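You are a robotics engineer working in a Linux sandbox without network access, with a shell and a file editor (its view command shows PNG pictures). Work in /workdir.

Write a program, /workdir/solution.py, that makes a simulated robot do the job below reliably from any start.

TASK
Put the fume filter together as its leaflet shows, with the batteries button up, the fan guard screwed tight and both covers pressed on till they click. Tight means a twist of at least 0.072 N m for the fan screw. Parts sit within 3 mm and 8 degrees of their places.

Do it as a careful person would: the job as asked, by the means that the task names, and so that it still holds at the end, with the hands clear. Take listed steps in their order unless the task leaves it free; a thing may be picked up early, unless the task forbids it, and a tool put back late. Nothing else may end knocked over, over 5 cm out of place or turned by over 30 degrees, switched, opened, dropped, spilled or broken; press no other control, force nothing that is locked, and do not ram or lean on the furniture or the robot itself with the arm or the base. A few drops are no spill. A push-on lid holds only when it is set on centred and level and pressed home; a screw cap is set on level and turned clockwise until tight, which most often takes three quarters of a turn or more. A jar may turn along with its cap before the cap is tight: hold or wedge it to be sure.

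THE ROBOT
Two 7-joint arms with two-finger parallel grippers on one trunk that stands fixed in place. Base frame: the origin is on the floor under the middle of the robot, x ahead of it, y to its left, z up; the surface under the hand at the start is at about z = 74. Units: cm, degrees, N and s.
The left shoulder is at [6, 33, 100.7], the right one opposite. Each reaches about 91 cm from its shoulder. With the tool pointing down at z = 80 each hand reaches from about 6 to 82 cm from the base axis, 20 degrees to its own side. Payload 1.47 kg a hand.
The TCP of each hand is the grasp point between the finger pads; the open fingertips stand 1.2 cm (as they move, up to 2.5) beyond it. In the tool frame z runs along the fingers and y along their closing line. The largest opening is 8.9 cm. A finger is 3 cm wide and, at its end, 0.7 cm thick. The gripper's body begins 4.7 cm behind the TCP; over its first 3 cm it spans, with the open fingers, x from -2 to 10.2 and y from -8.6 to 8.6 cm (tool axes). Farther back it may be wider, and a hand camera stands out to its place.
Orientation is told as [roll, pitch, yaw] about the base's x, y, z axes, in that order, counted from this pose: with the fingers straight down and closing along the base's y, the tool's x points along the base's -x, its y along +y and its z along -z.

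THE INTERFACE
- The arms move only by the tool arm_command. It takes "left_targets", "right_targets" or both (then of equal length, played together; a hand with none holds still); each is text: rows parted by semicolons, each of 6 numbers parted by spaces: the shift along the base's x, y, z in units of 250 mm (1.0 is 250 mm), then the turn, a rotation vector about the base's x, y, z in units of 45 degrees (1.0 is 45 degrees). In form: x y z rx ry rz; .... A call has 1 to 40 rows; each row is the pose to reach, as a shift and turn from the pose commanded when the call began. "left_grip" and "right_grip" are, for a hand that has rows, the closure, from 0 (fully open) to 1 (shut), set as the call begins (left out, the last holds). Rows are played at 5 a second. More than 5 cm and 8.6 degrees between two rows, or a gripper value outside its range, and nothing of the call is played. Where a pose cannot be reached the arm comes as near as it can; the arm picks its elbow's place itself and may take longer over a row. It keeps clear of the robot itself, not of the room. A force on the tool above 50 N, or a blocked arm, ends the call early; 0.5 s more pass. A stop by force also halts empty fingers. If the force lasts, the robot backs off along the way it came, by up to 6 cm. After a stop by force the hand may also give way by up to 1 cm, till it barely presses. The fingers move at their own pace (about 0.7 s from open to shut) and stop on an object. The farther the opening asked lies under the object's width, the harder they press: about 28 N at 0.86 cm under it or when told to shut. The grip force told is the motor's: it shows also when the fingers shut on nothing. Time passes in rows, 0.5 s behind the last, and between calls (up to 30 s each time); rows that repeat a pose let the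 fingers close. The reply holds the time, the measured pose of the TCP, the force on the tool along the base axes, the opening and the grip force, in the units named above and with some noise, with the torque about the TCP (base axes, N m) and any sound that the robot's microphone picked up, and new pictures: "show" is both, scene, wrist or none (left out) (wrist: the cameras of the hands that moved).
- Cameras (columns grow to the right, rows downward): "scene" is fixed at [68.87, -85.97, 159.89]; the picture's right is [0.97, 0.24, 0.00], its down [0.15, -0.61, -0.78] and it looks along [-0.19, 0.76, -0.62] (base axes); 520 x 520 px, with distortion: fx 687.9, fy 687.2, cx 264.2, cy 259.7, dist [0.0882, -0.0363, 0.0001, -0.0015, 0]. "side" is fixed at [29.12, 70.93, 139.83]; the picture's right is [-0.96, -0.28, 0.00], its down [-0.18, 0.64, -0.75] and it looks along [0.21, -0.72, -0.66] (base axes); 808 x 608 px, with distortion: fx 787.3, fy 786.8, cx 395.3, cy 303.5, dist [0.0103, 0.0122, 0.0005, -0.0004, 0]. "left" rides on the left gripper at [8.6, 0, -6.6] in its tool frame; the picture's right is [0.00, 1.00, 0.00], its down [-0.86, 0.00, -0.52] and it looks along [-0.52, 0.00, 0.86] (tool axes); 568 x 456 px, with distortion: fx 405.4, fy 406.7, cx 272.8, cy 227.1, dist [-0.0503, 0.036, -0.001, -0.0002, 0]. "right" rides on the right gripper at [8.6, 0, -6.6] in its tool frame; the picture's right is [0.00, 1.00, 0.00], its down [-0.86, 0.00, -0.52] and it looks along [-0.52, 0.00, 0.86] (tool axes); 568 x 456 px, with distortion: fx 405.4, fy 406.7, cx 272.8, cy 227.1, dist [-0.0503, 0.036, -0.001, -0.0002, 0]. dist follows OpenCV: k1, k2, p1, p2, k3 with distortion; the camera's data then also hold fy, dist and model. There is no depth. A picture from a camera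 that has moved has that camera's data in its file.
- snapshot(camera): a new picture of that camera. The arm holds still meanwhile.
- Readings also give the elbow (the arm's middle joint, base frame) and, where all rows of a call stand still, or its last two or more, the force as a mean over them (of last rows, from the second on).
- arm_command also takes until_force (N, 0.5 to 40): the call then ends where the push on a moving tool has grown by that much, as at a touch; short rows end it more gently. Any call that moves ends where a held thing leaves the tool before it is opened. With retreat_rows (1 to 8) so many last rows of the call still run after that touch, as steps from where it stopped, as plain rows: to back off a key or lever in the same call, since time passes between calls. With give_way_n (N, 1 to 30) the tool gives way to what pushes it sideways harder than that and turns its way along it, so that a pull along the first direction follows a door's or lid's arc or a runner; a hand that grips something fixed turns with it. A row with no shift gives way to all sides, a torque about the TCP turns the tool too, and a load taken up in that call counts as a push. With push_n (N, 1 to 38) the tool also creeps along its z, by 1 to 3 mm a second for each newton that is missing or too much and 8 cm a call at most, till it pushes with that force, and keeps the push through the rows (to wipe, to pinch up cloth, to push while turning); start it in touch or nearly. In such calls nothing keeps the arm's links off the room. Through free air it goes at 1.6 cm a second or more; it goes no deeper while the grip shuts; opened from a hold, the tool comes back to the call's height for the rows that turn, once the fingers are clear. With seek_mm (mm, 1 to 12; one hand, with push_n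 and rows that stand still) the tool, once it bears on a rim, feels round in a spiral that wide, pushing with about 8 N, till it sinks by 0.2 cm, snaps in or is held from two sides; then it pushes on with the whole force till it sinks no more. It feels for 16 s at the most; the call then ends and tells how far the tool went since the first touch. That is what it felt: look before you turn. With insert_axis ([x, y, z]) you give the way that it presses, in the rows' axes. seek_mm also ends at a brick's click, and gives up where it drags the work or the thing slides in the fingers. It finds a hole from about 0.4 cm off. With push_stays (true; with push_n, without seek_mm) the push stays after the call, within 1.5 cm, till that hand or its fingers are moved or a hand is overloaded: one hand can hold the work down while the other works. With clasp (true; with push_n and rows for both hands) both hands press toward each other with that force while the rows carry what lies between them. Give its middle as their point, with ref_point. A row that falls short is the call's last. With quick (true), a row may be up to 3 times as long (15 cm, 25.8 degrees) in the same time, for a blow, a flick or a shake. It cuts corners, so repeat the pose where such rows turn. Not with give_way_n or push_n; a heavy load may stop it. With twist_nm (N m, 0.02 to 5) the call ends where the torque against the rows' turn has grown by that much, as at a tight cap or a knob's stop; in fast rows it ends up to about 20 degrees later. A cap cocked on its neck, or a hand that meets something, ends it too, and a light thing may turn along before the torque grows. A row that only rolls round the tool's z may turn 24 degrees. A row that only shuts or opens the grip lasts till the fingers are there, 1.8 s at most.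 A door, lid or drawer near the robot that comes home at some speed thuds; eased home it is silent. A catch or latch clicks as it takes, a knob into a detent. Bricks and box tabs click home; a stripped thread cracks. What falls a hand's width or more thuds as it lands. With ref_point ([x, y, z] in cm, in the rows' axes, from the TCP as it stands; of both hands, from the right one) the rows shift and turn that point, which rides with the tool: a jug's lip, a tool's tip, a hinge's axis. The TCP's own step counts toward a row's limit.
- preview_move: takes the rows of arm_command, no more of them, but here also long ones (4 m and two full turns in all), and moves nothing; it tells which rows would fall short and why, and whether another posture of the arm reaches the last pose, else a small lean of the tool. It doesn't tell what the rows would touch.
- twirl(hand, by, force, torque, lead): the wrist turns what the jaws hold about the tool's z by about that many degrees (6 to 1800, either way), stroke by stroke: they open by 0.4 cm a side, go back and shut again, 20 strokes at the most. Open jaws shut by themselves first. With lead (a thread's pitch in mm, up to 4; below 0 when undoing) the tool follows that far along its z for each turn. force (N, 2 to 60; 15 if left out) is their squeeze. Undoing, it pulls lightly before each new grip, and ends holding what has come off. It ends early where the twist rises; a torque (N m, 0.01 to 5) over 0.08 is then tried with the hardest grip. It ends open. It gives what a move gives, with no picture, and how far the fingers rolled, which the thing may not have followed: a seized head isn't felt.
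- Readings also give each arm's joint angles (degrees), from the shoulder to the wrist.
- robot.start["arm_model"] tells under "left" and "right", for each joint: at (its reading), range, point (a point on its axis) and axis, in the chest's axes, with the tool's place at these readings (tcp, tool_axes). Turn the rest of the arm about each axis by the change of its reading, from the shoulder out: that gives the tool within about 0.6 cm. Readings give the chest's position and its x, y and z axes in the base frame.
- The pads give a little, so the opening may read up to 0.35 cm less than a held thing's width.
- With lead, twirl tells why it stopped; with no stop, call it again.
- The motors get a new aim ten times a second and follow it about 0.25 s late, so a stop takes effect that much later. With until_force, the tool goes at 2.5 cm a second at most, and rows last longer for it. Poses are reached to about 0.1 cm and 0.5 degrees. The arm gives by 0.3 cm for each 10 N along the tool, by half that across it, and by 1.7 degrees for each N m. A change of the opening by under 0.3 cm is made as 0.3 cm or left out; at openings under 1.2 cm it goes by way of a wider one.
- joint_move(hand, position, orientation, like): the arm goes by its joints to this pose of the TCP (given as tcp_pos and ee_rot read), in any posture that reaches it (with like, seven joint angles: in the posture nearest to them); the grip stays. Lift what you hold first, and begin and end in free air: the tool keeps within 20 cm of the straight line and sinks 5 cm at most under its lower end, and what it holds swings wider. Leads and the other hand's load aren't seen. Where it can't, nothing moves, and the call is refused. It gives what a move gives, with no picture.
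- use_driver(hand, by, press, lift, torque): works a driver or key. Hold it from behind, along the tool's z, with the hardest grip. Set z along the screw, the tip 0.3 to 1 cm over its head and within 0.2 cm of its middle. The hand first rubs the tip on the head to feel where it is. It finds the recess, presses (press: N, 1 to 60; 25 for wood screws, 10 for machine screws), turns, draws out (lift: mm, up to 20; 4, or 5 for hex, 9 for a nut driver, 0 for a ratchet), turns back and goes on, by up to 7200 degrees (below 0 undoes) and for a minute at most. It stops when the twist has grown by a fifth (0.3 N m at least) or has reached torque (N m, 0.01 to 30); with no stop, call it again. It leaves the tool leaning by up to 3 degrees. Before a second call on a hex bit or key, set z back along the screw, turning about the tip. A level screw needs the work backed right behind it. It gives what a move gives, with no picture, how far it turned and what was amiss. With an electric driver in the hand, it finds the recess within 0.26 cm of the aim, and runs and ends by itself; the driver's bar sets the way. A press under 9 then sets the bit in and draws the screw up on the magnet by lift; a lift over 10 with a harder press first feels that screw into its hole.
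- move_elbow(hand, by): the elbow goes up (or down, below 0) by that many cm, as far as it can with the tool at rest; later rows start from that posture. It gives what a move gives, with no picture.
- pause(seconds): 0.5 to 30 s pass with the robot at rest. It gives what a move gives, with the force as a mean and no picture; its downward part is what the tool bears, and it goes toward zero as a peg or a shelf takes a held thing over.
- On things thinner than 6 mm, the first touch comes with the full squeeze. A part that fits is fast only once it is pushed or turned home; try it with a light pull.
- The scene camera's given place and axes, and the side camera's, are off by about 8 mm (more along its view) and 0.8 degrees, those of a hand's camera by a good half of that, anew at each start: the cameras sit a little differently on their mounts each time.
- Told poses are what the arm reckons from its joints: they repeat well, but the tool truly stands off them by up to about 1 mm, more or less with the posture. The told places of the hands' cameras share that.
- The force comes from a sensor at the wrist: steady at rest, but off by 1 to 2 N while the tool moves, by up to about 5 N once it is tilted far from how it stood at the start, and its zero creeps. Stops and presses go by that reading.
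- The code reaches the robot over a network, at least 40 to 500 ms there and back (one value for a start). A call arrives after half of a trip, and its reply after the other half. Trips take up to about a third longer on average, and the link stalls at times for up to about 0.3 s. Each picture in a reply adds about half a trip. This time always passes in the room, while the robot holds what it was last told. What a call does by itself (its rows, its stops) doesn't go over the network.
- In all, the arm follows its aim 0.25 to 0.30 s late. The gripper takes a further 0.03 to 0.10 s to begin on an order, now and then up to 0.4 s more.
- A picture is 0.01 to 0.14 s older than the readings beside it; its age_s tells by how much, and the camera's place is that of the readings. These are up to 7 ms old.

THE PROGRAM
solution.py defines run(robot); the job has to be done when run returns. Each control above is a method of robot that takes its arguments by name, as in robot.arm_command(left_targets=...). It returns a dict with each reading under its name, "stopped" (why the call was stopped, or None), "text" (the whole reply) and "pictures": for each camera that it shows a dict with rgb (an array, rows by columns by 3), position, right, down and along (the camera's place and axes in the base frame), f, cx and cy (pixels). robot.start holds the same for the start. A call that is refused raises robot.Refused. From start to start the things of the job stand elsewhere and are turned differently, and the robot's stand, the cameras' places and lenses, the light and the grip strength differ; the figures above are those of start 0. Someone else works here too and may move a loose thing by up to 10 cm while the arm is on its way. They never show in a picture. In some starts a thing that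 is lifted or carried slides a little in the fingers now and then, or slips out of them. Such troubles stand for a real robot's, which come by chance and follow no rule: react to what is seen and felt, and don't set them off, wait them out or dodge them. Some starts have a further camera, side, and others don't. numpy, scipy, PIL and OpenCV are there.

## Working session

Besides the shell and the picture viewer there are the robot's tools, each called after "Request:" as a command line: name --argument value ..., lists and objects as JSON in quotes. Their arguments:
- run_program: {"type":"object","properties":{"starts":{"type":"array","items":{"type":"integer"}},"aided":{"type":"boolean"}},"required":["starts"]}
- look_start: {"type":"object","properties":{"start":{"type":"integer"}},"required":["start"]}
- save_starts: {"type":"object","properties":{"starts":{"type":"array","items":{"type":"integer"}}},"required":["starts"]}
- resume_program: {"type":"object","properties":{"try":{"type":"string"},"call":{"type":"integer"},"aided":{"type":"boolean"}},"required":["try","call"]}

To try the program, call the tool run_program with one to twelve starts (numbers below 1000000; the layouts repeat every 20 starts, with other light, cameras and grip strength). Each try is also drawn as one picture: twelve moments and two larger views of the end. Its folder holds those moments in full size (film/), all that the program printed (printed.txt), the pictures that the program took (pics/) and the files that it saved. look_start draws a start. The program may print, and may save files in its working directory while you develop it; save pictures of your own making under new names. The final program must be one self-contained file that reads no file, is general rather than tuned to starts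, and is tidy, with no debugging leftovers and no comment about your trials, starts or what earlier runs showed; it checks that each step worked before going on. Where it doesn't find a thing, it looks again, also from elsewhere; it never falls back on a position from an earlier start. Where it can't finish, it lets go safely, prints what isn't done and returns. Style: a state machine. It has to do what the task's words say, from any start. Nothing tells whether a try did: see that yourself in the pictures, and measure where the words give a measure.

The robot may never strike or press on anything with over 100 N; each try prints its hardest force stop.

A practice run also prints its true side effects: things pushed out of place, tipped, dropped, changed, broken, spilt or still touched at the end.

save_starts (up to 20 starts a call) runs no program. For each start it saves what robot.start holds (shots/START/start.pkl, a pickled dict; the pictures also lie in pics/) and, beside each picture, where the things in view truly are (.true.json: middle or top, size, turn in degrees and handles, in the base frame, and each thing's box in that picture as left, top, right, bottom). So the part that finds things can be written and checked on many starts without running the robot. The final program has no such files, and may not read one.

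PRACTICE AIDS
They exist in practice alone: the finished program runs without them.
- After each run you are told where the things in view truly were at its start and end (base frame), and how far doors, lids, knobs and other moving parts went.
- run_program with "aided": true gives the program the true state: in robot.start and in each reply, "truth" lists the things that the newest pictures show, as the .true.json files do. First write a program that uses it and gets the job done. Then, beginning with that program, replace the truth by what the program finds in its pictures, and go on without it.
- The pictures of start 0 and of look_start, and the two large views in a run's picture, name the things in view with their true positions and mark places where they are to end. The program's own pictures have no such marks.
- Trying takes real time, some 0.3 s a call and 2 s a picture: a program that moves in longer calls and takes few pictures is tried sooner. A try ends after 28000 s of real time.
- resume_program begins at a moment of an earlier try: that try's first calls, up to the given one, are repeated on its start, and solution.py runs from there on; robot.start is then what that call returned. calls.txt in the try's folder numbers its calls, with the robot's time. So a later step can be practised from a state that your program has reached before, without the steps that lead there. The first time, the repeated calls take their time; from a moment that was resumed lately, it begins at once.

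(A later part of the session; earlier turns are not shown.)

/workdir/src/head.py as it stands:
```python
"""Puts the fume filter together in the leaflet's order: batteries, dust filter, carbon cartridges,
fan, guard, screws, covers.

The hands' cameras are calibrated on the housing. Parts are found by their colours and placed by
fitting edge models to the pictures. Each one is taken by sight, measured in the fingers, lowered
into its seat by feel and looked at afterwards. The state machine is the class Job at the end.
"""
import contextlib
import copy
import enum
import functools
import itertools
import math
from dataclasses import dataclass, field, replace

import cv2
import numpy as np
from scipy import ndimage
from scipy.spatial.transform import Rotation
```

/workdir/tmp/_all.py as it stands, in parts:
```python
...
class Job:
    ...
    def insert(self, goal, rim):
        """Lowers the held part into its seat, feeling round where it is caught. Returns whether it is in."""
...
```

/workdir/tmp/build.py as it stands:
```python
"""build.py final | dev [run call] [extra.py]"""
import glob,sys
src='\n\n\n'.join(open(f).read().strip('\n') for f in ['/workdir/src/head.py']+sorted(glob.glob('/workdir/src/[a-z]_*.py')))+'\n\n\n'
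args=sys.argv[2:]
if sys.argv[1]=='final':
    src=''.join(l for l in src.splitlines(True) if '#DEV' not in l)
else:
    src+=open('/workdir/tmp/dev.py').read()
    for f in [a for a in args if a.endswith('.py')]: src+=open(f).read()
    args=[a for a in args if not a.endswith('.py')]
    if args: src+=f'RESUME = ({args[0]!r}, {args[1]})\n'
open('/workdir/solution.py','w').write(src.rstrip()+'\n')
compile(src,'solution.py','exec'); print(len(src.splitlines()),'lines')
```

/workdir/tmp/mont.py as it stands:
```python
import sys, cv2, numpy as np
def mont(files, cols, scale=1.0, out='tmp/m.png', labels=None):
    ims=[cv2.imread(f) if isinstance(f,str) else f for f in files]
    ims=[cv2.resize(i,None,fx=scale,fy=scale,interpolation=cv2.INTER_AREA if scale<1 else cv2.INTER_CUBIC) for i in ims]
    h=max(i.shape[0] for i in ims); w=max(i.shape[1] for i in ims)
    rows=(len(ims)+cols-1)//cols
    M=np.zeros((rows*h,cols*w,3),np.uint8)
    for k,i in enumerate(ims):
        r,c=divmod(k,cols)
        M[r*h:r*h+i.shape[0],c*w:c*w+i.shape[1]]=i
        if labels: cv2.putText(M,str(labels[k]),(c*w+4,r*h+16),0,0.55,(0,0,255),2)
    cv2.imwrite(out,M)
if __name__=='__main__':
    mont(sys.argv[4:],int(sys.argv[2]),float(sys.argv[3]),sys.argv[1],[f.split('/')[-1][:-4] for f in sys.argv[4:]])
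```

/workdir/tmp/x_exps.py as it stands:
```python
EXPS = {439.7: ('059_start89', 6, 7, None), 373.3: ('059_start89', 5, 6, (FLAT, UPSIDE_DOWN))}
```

View /workdir/tmp/m1.png

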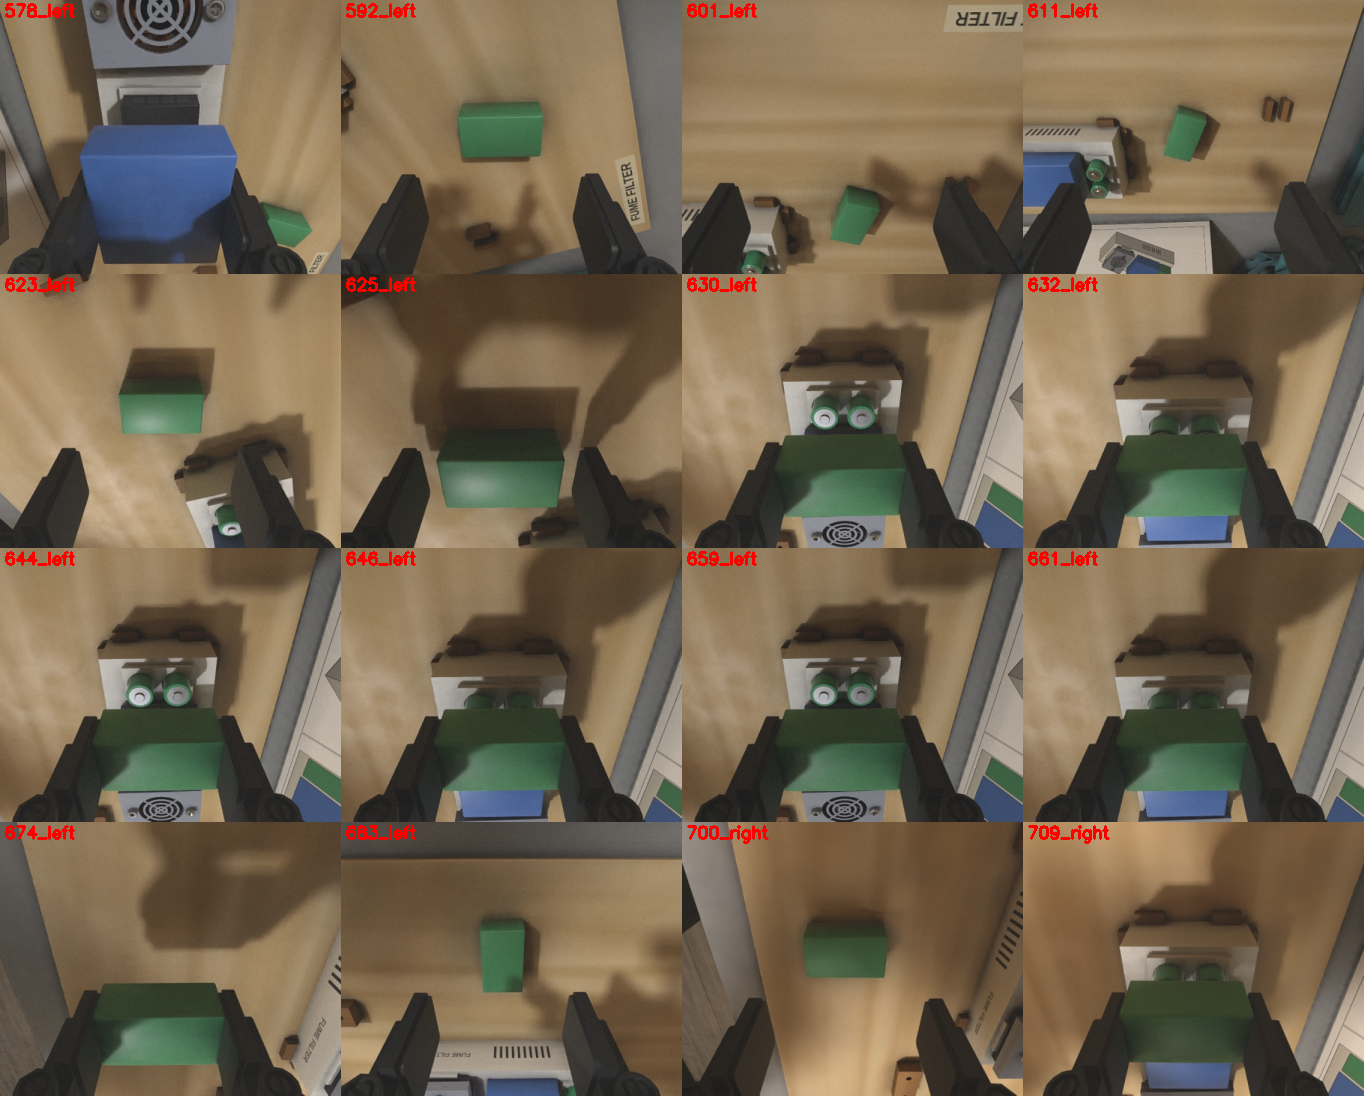

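View /workdir/tmp/m2.png

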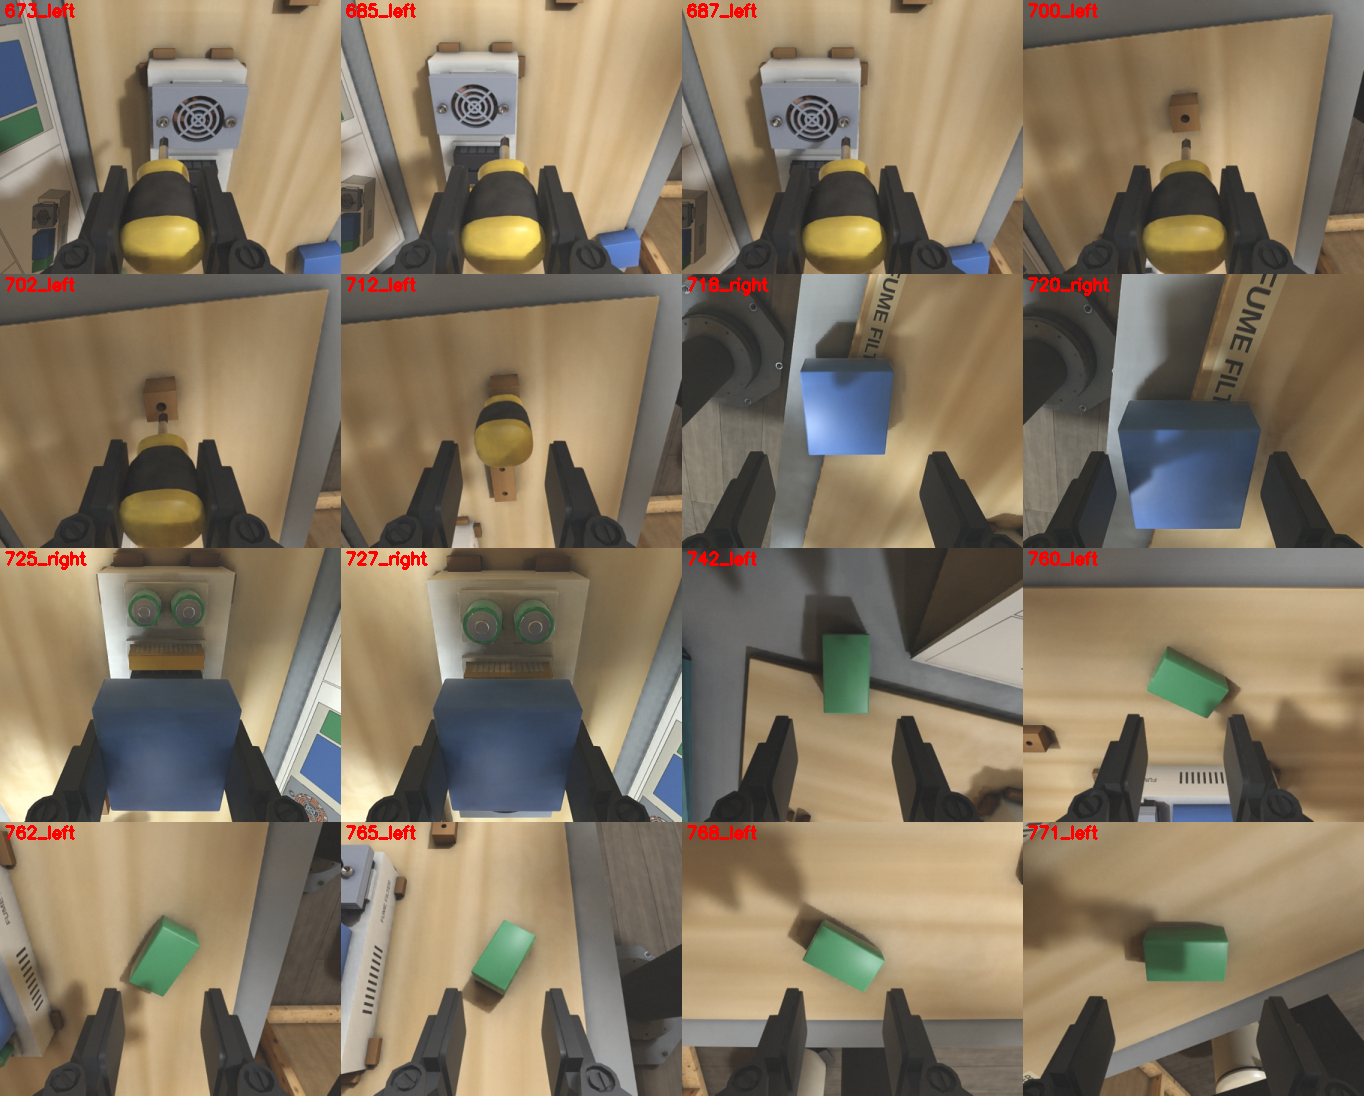

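```bash
cd /workdir/tmp; cmp ../solution.py ../bak/solution_final_0205.py && echo same; python3 build.py dev x_final.py x_exps.py | head -1
```

```text
same
2993 lines
```

Request:
resume_program --try "059_start89" --call 217

```text
start 89: the program ran to its end; ended at 880 s after 270 calls; force stops 0; side effects: none; picture: runs/064_start89/film.png
truly, at the start (base frame, cm): green battery middle [41.9, 9.8, 77.5], turned -111.0 degrees; green battery middle [61.6, 27.0, 77.5], turned 136.0 degrees; yellow dust filter middle [45.5, 34.0, 77.5], turned -90.0 degrees; carbon cartridge middle [43.9, 27.1, 77.5], turned 38.0 degrees; carbon cartridge middle [33.8, 28.6, 77.5], turned 153.0 degrees; filter fan middle [32.2, -7.2, 75.6], turned 0.0 degrees; fan guard middle [54.0, -24.7, 75.3], turned -168.0 degrees; fan screw middle [46.5, -7.9, 75.2], turned -39.0 degrees; fan screw middle [34.3, -0.6, 75.2], turned 130.0 degrees; green battery cover middle [32.3, 36.2, 76.1], turned 55.0 degrees; blue cartridge cover middle [31.2, 12.7, 76.1], turned 150.0 degrees; stubby screwdriver middle [42.0, -18.7, 79.7], turned 95.0 degrees; fume filter housing middle [51.5, 7.5, 76.9], turned -90.0 degrees; fume filter parts board middle [46.0, 7.5, 75.9], turned -90.0 degrees; folded teal t-shirt middle [47.6, 59.1, 76.9], turned -89.0 degrees; folded teal t-shirt middle [49.3, 59.6, 74.9], turned -91.0 degrees
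truly, at the end (base frame, cm): green battery middle [52.6, 14.9, 77.9], turned -110.0 degrees; green battery middle [50.3, 14.8, 77.9], turned -101.0 degrees; yellow dust filter middle [51.5, 11.9, 77.9], turned -90.0 degrees; carbon cartridge middle [51.5, 10.0, 77.9], turned 90.0 degrees; carbon cartridge middle [51.5, 7.8, 77.9], turned 90.0 degrees; filter fan middle [51.5, 2.0, 79.2], turned 92.0 degrees; fan guard middle [54.0, -24.7, 75.3], turned -168.0 degrees; fan screw middle [46.4, -7.9, 75.2], turned -39.0 degrees; fan screw middle [34.2, -0.6, 75.2], turned 130.0 degrees; green battery cover middle [32.3, 36.2, 76.1], turned 55.0 degrees; blue cartridge cover middle [31.2, 12.7, 76.1], turned 150.0 degrees; folded teal t-shirt middle [47.6, 59.1, 76.9], turned -89.0 degrees; folded teal t-shirt middle [49.3, 59.6, 74.9], turned -91.0 degrees; stubby screwdriver middle [42.0, -18.7, 79.7], turned 95.0 degrees
Not done: fan guard, screw, screw, screwdriver, blue cover, green cover, tightening a screw, tightening a screw
```

```bash
cd /workdir; cp bak/solution_final_0205.py solution.py; ls runs/064_start89 | head -20; ls runs/064_start89/pics/*.png | tail -12; cat runs/064_start89/*.txt | grep -v -E "^[0-9]+ [0-9.]+ s " | cut -c1-200 | tail -70
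```

```text
calls.txt
film
film.png
log.txt
pics
printed.txt
shown.pkl
solution.py
states.pkl
runs/064_start89/pics/494_left.png
runs/064_start89/pics/496_left.png
runs/064_start89/pics/506_left.png
runs/064_start89/pics/508_left.png
runs/064_start89/pics/511_left.png
runs/064_start89/pics/514_left.png
runs/064_start89/pics/517_left.png
runs/064_start89/pics/519_left.png
runs/064_start89/pics/525_left.png
runs/064_start89/pics/527_left.png
runs/064_start89/pics/533_left.png
runs/064_start89/pics/539_left.png
  #225 look left
  #226 t=807.7 l arm_comma n=3 {'until_force': 5} p=[38.74, 6.43, 78.96] r=[-0.1, -35.1, 60.3] f=[0.1, -0.5, -0.6] w=6.8 j=[42, 20, 12, 126, -43, 59, -35]  
  #227 look left
hold fan [ 0.01 -0.01  2.34] [ 0.37  0.18 -0.07] [-0.05 -0.01  0.  ] 0.75 406
  #228 t=809.0 l arm_comma n=2 {'until_force': 3} p=[38.73, 6.47, 78.38] r=[0.6, -35.1, 59.9] f=[-0.1, -0.6, 0.0] w=6.8 j=[42, 21, 12, 126, -43, 59, -35]  
  #229 t=813.0 l arm_comma n=21 {'until_force': 2} p=[38.67, 6.45, 77.5] r=[0.6, -35.1, 59.9] f=[-0.2, 0.0, 0.3] w=6.8 j=[42, 22, 11, 126, -44, 58, -34]  row 17 (left hand): the force on the tool chan
  #230 t=814.4 l arm_comma n=7 {'until_force': 2} p=[38.68, 6.43, 77.5] r=[0.6, -35.1, 59.9] f=[-0.1, -0.1, 0.4] w=6.8 j=[42, 22, 11, 126, -44, 58, -34]  row 3 (left hand): the force on the tool chang
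lowered [-0.01 -0.03  0.05 -0.13  0.2  -0.18]
  #231 t=815.5 l arm_comma n=1 {'grip': 0.145} p=[38.67, 6.43, 77.5] r=[0.6, -35.1, 59.9] f=[0.0, -0.2, 0.1] w=7.63 j=[42, 22, 11, 126, -44, 58, -34]  
  #232 t=817.0 l arm_comma n=4 {} p=[38.67, 6.43, 83.89] r=[0.3, -35.3, 60.4] f=[0.2, 0.1, -0.1] w=7.63 j=[42, 14, 13, 125, -39, 65, -40]  
  #233 t=817.9 l arm_comma n=1 {} p=[38.66, 6.48, 85.05] r=[0.3, -35.4, 60.3] f=[0.2, 0.0, -0.2] w=7.63 j=[42, 12, 13, 125, -38, 66, -42]  
  #234 t=819.0 l joint_mov n=1 {} p=[38.68, 6.39, 85.09] r=[0.4, -35.0, 59.8] f=[0.0, -0.1, -0.3] w=7.63 j=[52, 12, 2, 126, -36, 64, -44]  
  #235 t=820.9 l joint_mov n=1 {} p=[38.4, 7.05, 85.18] r=[12.6, -11.3, 27.7] f=[0.0, -0.4, 0.0] w=7.63 j=[42, 6, 3, 130, -18, 55, -94]  
  #236 t=822.7 l joint_mov n=1 {} p=[38.18, 7.64, 85.3] r=[-0.1, 0.2, 0.3] f=[-0.2, -0.4, 0.0] w=7.63 j=[37, -1, 2, 139, 0, 42, -142]  
  #237 look left
  #238 t=825.6 l joint_mov n=1 {} p=[39.39, 6.35, 85.3] r=[0.1, 0.1, 90.1] f=[0.2, -0.5, 0.0] w=7.63 j=[36, 2, 3, 135, 0, 43, -51]  
  #239 look left
  #240 t=827.5 l joint_mov n=1 {} p=[39.36, 10.2, 84.99] r=[13.9, 18.8, 91.0] f=[0.0, -0.7, 0.0] w=7.63 j=[27, 2, -3, 136, 30, 51, -88]  
  #241 t=829.4 l joint_mov n=1 {} p=[39.31, 14.92, 84.67] r=[-0.2, 50.1, 89.9] f=[0.5, -0.7, 0.2] w=7.63 j=[17, -2, -11, 151, 71, 53, -140]  
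  #242 look left
  #243 t=832.5 l joint_mov n=1 {} p=[39.09, 11.37, 84.99] r=[20.7, 5.8, 133.7] f=[-0.3, -0.2, 0.3] w=7.63 j=[25, -1, -1, 140, 29, 48, -45]  
  #244 t=835.2 l joint_mov n=1 {} p=[38.84, 7.57, 85.34] r=[0.0, 10.1, -179.7] f=[0.1, -0.2, 0.1] w=7.63 j=[29, -4, 11, 145, -11, 32, 49]  
  #245 look left
inspect fan (array([ -0.01, -12.1 ,  -2.91,  -0.03,   0.06, 149.67]), np.float64(0.81))
== PLAN @245 fan setbacks=1.0 cpu=52 wall=457
plan fan left FIT  tilt 0  w 5.0 6.8 cost 1.11 [ -0.01 -12.1   -2.91  -0.04  -0.02 -30.33] [5.5 0.  0.7 0.  0.  0. ]
== TAKE @245 fan setbacks=1.0 cpu=53 wall=457
  #246 t=838.1 l arm_comma n=1 {'grip': 0.235} p=[38.86, 7.6, 85.32] r=[0.0, 10.1, -179.7] f=[0.2, -0.1, 0.2] w=6.84 j=[28, -4, 11, 145, -11, 32, 49]  
  #247 t=839.8 l joint_mov n=1 {} p=[39.22, 7.61, 84.23] r=[-0.2, 0.0, 149.8] f=[-0.1, -0.3, -0.1] w=6.84 j=[28, 2, 9, 138, -1, 41, 8]  
  #248 look left
sight [-0.01 -0.01 -0.01 -0.   -0.   -0.32] 0.77
  #249 t=843.2 l arm_comma n=7 {'until_force': 4} p=[39.21, 7.61, 78.22] r=[-0.2, 0.0, 149.8] f=[-0.1, -0.3, 0.1] w=6.84 j=[28, 10, 9, 140, -4, 30, 10]  
  #250 look left
sight [-0.03  0.   -0.01  0.    0.01  0.26] 0.88
  #251 t=844.6 l arm_comma n=2 {'until_force': 4} p=[39.26, 7.61, 77.73] r=[-0.2, 0.0, 149.8] f=[-0.3, -0.5, 0.2] w=6.84 j=[28, 11, 9, 140, -4, 29, 10]  
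at take [ 0.04  0.   -0.02  0.16  0.08  0.08]
  #252 t=846.4 l arm_comma n=1 {'grip': 0.539} p=[39.26, 7.62, 77.71] r=[0.3, 0.1, 149.8] f=[-0.2, -0.4, -0.2] w=5.0 j=[28, 11, 9, 140, -3, 29, 9]  
  #253 t=847.5 l arm_comma n=2 {} p=[39.28, 7.64, 80.71] r=[0.3, -0.3, 149.8] f=[-0.1, -0.2, -0.3] w=5.0 j=[28, 6, 10, 139, -1, 35, 8]  
== FIT @253 fan setbacks=1.0 cpu=53 wall=468
  #254 t=850.2 l arm_comma n=10 {} p=[51.44, 2.21, 85.24] r=[0.1, 0.2, -179.9] f=[0.0, -0.2, 0.1] w=5.0 j=[31, 22, 4, 108, -2, 50, 36]  
  #255 look left
  #256 t=852.2 l arm_comma n=3 {'until_force': 5} p=[51.45, 2.16, 82.74] r=[0.1, 0.2, -179.9] f=[-0.2, -0.4, -0.3] w=5.0 j=[31, 25, 4, 109, -2, 47, 36]  
  #257 look left
slid? 0.82 0.81
hold fan [ 0.03 -0.    2.21] [ 0.14 -0.37  0.26] [ 0.06 -0.    0.  ] 0.69 412
housing [-0.   -0.01  0.    0.   -0.   -0.01] 0.6 169
  #258 t=855.2 l arm_comma n=1 {'until_force': 4} p=[51.33, 2.2, 82.51] r=[0.1, 0.2, -179.9] f=[-0.1, -0.5, -0.3] w=5.0 j=[31, 25, 4, 109, -2, 46, 36]  
  #259 t=856.1 l arm_comma n=1 {'until_force': 4} p=[51.41, 2.17, 82.28] r=[0.1, 0.2, -179.4] f=[-0.2, -0.2, -0.3] w=5.0 j=[31, 25, 4, 109, -2, 46, 36]  
  #260 t=857.0 l arm_comma n=1 {'until_force': 4} p=[51.31, 2.26, 81.96] r=[-0.3, 0.4, -179.4] f=[-0.1, -0.3, -0.2] w=5.0 j=[31, 25, 4, 109, -3, 46, 37]  
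aimed [-0.03  0.08  0.61  0.36  0.05  0.08]
  #261 t=859.6 l arm_comma n=9 {'until_force': 3} p=[51.36, 2.21, 81.67] r=[-0.4, 0.4, -179.4] f=[0.1, -0.2, 0.7] w=5.0 j=[31, 26, 4, 109, -3, 45, 37]  row 9 (left hand): the force on the tool changed
  #262 t=860.9 l arm_comma n=4 {'until_force': 3} p=[51.35, 2.21, 81.69] r=[-0.2, 0.8, -179.4] f=[0.0, -0.5, 0.5] w=5.0 j=[31, 25, 4, 110, -3, 45, 37]  row 3 (left hand): the force on the tool changed
lowered [ 0.03  0.02  0.34  0.27 -0.35  0.08]
  #263 look left
  #264 t=869.7 l arm_comma n=1 {'push_n': 8, 'seek_mm': 2.5} p=[51.31, 1.99, 81.31] r=[0.0, -0.2, -178.0] f=[0.3, 0.1, 0.3] w=5.0 j=[31, 26, 4, 109, -2, 45, 38]  row 1 (left hand): it sank and bears a
sought [-0.05 -0.21 -0.04  0.05  0.65  1.48] n row 1 (left hand): it sank and bears again, or is held from two sides; the commanded pose is now the measured one
  #265 t=870.9 l arm_comma n=1 {'until_force': 3} p=[51.32, 1.99, 81.31] r=[0.0, -0.2, -177.9] f=[-0.1, 0.1, 0.7] w=5.0 j=[31, 26, 4, 109, -2, 45, 38]  row 1 (left hand): the force on the tool changed
  #266 t=872.0 l arm_comma n=1 {'until_force': 3} p=[51.32, 1.99, 81.31] r=[0.0, -0.2, -177.9] f=[0.0, -0.1, 0.3] w=5.0 j=[31, 26, 4, 109, -2, 45, 38]  row 1 (left hand): the force on the tool changed
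lowered [-0.04 -0.21 -0.04  0.05  0.65  1.58]
  #267 t=873.3 l arm_comma n=1 {'grip': 0.348} p=[51.32, 1.99, 81.31] r=[0.0, -0.2, -177.9] f=[0.0, -0.3, 0.0] w=5.8 j=[31, 26, 4, 109, -2, 45, 38]  
  #268 t=874.6 l arm_comma n=3 {} p=[51.34, 1.98, 86.23] r=[0.0, -0.1, -177.9] f=[-0.1, -0.2, -0.2] w=5.8 j=[31, 22, 4, 107, -2, 52, 38]  
== CHECK @268 fan setbacks=1.0 cpu=55 wall=508
  #269 look left
housing [ 0.11 -0.02 -0.   -0.    0.    0.09] 0.7 319
seated? [-0.   -0.07 -0.1  -0.56  0.33  1.24] 0.71
== PLAN @269 fan guard setbacks=0 cpu=55 wall=509
== FINISH @269 fan guard setbacks=0 cpu=55 wall=509
  #270 t=879.8 l joint_mov n=1 {} p=[27.69, 50.1, 105.03] r=[0.1, -0.2, 60.0] f=[-0.1, -0.1, 0.0] w=5.8 j=[-35, -40, -2, 138, -1, 82, -157]  
END cpu=55
Not done: fan guard, screw, screw, screwdriver, blue cover, green cover, tightening a screw, tightening a screw
```

```bash
cd /workdir; grep -E "^(SPOI|plan|found|inspect|TROUBLE|BUG)" runs/064_start89/log.txt | cut -c1-170; cd runs/064_start89/pics; python3 - <<'E'
import sys,glob; sys.path.insert(0,'/workdir/tmp')
from mont import mont
fs=sorted(glob.glob('*.png'),key=lambda f:int(f.split('_')[0]))
fs=[f for f in fs if int(f.split('_')[0])>235]
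sel=fs[::5][-15:]+[fs[-1]]
mont(sel,4,0.6,'/workdir/tmp/m1.png',sel)
E
```

```text
found fan [ 14.69 -19.33  -2.91  -0.05   0.03  89.83] 0.62
inspect fan (array([ 14.62, -19.36,  -2.9 ,  -0.04,   0.03,  89.73]), np.float64(0.89))
found blue cover [  -5.26  -20.24   -2.45   -0.01   -0.06 -120.27] 0.74
inspect blue cover (array([  -5.28,  -20.28,   -2.44,   -0.02,   -0.04, -120.52]), np.float64(0.81))
found green cover [-28.75 -19.07  -2.43  -0.03   0.05 144.93] 0.87
inspect green cover (array([-28.74, -19.07,  -2.44,  -0.02,   0.05, 144.56]), np.float64(0.73))
found fan guard [ 32.25   2.41  -3.15  -0.03  -0.04 -77.96] 0.72
inspect fan guard (array([ 32.23,   2.43,  -3.15,  -0.03,  -0.03, -77.86]), np.float64(0.87))
found screw [  8.17 -17.21  -3.24  19.43  82.35 -21.65] 0.62
inspect screw (array([  8.21, -17.25,  -3.24,  19.62,  82.32, -21.86]), np.float64(0.62))
found screw [  15.42   -5.06   -3.24 -111.01   17.47  123.25] 0.68
inspect screw (array([  15.42,   -5.09,   -3.24, -113.23,   13.8 ,  125.72]), np.float64(0.77))
SPOIL left 34.99999999999999 [  0.   -12.    -1.11  23.51  87.75 -23.51]
inspect fan (array([  -0.06,  -12.08,   -1.12, -110.28,   29.84,  110.25]), np.float64(0.74))
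SPOIL left 119.99999999999999 [ -0.   -12.    -2.9   46.59 173.87   0.  ]
inspect fan (array([ -0.05, -12.08,  -2.91,  -0.03,   0.06, 150.13]), np.float64(0.76))
SPOILT 139
found fan [ -0.01 -12.08  -2.89  -0.03   0.06 150.24] 0.8
inspect fan (array([  0.01, -12.08,  -2.92,  -0.03,   0.06, 150.16]), np.float64(0.69))
plan fan left SET_DOWN  tilt 120  w 6.8 8.6 cost 8.24 [  0.01 -12.08  -2.92  46.33 173.91  -0.06] [  0.   -12.    -1.11  23.51  87.75 -23.51]
inspect fan (array([  -0.21,  -12.03,   -1.13, -110.47,   29.58,  110.43]), np.float64(0.77))
plan fan left SET_DOWN  tilt 35  w 6.8 8.6 cost 3.08 [ -0.21 -12.03  -1.13  23.44  87.74 -23.5 ] [ -0.   -12.    -2.91  -0.     0.   150.  ]
inspect fan (array([ -0.01, -12.1 ,  -2.91,  -0.03,   0.06, 149.67]), np.float64(0.81))
plan fan left FIT  tilt 0  w 5.0 6.8 cost 1.11 [ -0.01 -12.1   -2.91  -0.04  -0.02 -30.33] [5.5 0.  0.7 0.  0.  0. ]
```

View /workdir/tmp/m1.png

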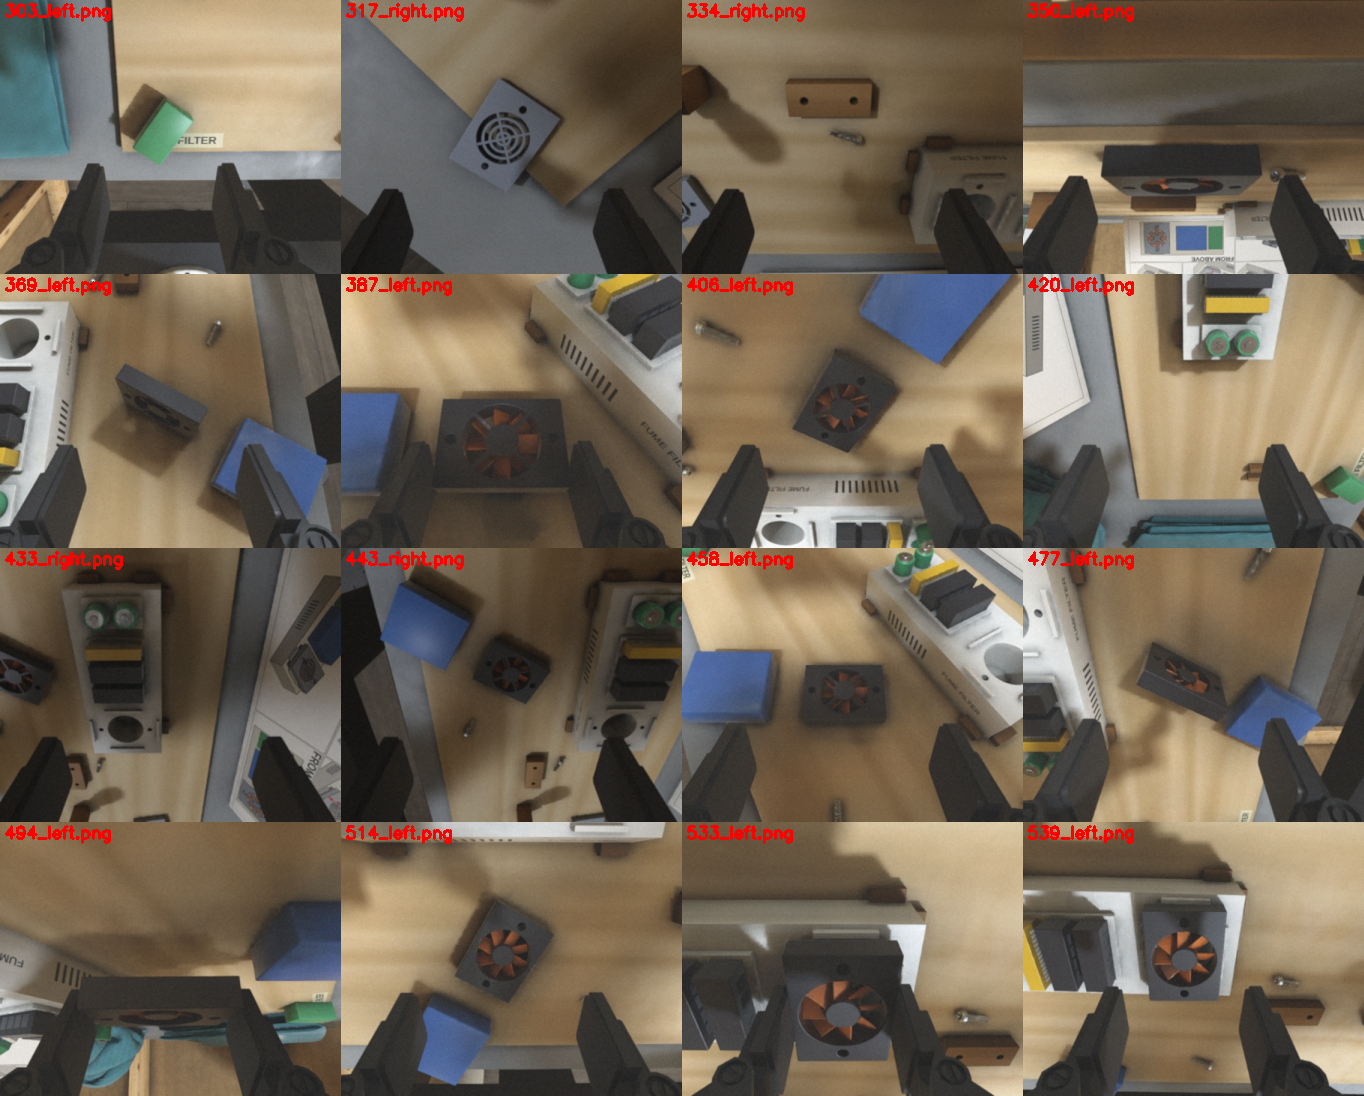

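```bash
cd /workdir; cmp solution.py runs/063_start99/solution.py && cmp solution.py runs/062_start81/solution.py && echo identical; python3 tmp/tidy.py; grep -n -i -E "truth|pickle|open\(|imwrite|imread|#DEV|earlier|trial|debug|TODO|print\(" solution.py; grep -n use_driver runs/063_start92/calls.txt
cat > solution.py <<'E'
def run(robot):
    r = robot.use_driver(hand=HAND, by=3600, press=10, lift=4, torque=0.11)
    print(r["stopped"]); print(r["text"])
E
ls runs/063_start92/pics/*.png | sort -V | awk -F/ '{n=$NF+0; if(n>495 && n<560) printf "%s ", $NF}'; cp bak/solution_final_0205.py solution.py; grep -h "twist has grown" runs/05[4-7]*/log.txt 2>/dev/null | cut -c1-260 | tail -6
```

```text
identical
unused ['_', 'check', 'drag', 'drive', 'finish', 'locate', 'plan', 'recover', 'review', 'set_down', 'shiny', 'survey', 'yellow']
undefined set()
[]
0
2304:                print(f"{self.state.name.lower()}, {self.step.kind.name if self.step else 'end'}: {trouble}")
2314:        print("Not done: " + ", ".join(undone) if undone else "The fume filter is put together.")
465:465 947.3 s use_driver
479:479 1017.6 s use_driver
498_right.png 500_right.png 505_right.png 507_right.png 520_right.png 522_right.png 537_right.png 539_right.png stopped: the twist has grown tip [5.45 2.7  1.9 ]
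stopped: the twist has grown tip [ 5.58 -2.67  1.95]
stopped: the twist has grown tip [5.47 2.75 2.06]
opped: the twist has grown tip [ 5.36 -2.68  2.08]
opped: the twist has grown tip [5.64 2.7  1.92]
opped: the twist has grown tip [ 5.6  -2.64  2.01]
```

```bash
cd /workdir; cat > solution.py <<'E'
def run(robot):
    s = robot.start
    hand = max(("left", "right"), key=lambda h: s.get(h + "_finger_force", 0))
    print(hand, "before", s[hand + "_wrist_torque"])
    r = robot.use_driver(hand=hand, by=3600, press=10, lift=4, torque=0.11)
    print("after", r[hand + "_wrist_torque"], r["stopped"]); print(r["text"].split("chest axes")[1])
E
```

```text
(no output)
```

Request:
resume_program --try "063_start92" --call 478

```text
start 92: the program ran to its end; ended at 1017 s after 1 calls; force stops 0; side effects: fume driver is still touched; picture: runs/065_start92/film.png
truly, at the start (base frame, cm): green battery middle [45.9, 11.2, 77.5], turned 175.0 degrees; green battery middle [31.0, 8.1, 77.5], turned 109.0 degrees; yellow dust filter middle [45.5, 24.0, 77.5], turned -90.0 degrees; carbon cartridge middle [38.3, -8.8, 77.5], turned -176.0 degrees; carbon cartridge middle [41.7, 15.4, 77.5], turned 21.0 degrees; filter fan middle [59.7, -17.3, 75.6], turned -105.0 degrees; fan guard middle [60.5, -32.2, 75.3], turned 172.0 degrees; fan screw middle [63.1, -11.4, 74.8], turned -12.0 degrees; fan screw middle [31.5, -8.4, 75.2], turned -179.0 degrees; green battery cover middle [56.0, 19.6, 76.1], turned 30.0 degrees; blue cartridge cover middle [30.1, -2.0, 76.1], turned -124.0 degrees; stubby screwdriver middle [42.0, -28.7, 79.7], turned 95.0 degrees; fume filter housing middle [51.5, -2.5, 76.9], turned -90.0 degrees; fume filter parts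 board middle [46.0, -2.5, 75.9], turned -90.0 degrees; fume filter leaflet middle [75.0, -2.5, 87.3], turned -90.0 degrees; folded teal t-shirt middle [47.7, 49.1, 76.9], turned -89.0 degrees
truly, at the end (base frame, cm): green battery middle [50.2, 4.9, 77.9], turned -126.0 degrees; green battery middle [52.6, 4.9, 77.9], turned 109.0 degrees; yellow dust filter middle [51.4, 1.9, 77.9], turned -90.0 degrees; carbon cartridge middle [51.4, -2.2, 77.9], turned -90.0 degrees; carbon cartridge middle [51.4, 0.0, 77.9], turned 90.0 degrees; filter fan middle [51.4, -8.0, 79.2], turned -90.0 degrees; fan guard middle [51.4, -8.0, 79.8], turned 90.0 degrees; fan screw middle [54.1, -8.0, 79.4], turned -173.0 degrees; fan screw middle [48.7, -8.0, 79.4], turned 32.0 degrees; green battery cover middle [55.9, 19.6, 76.1], turned 30.0 degrees; blue cartridge cover middle [30.1, -2.0, 76.1], turned -124.0 degrees; stubby screwdriver middle [48.5, -7.8, 85.2], turned 121.0 degrees; fume filter housing middle [51.4, -2.5, 76.9], turned -90.0 degrees; fume filter parts board middle [45.9, -2.5, 75.9], turned -90.0 degrees; fume filter leaflet middle [75.0, -2.5, 87.3], turned -90.0 degrees; folded teal t-shirt middle [47.7, 49.1, 76.9], turned -89.0 degrees
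right before [0.02, 0.09, 0.01]
after [0.1, 0.09, -0.07] the twist has grown
: [[1.0, 0.0, -0.0001], [0.0, 1.0, -0.0001], [0.0001, 0.0001, 1.0]]
turned: 444.0
stopped: the twist has grown
```

```bash
cd /workdir; cp bak/solution_final_0205.py solution.py; cmp solution.py runs/063_start99/solution.py && echo "final restored"; wc -l solution.py
```

```text
final restored
2821 solution.py
```

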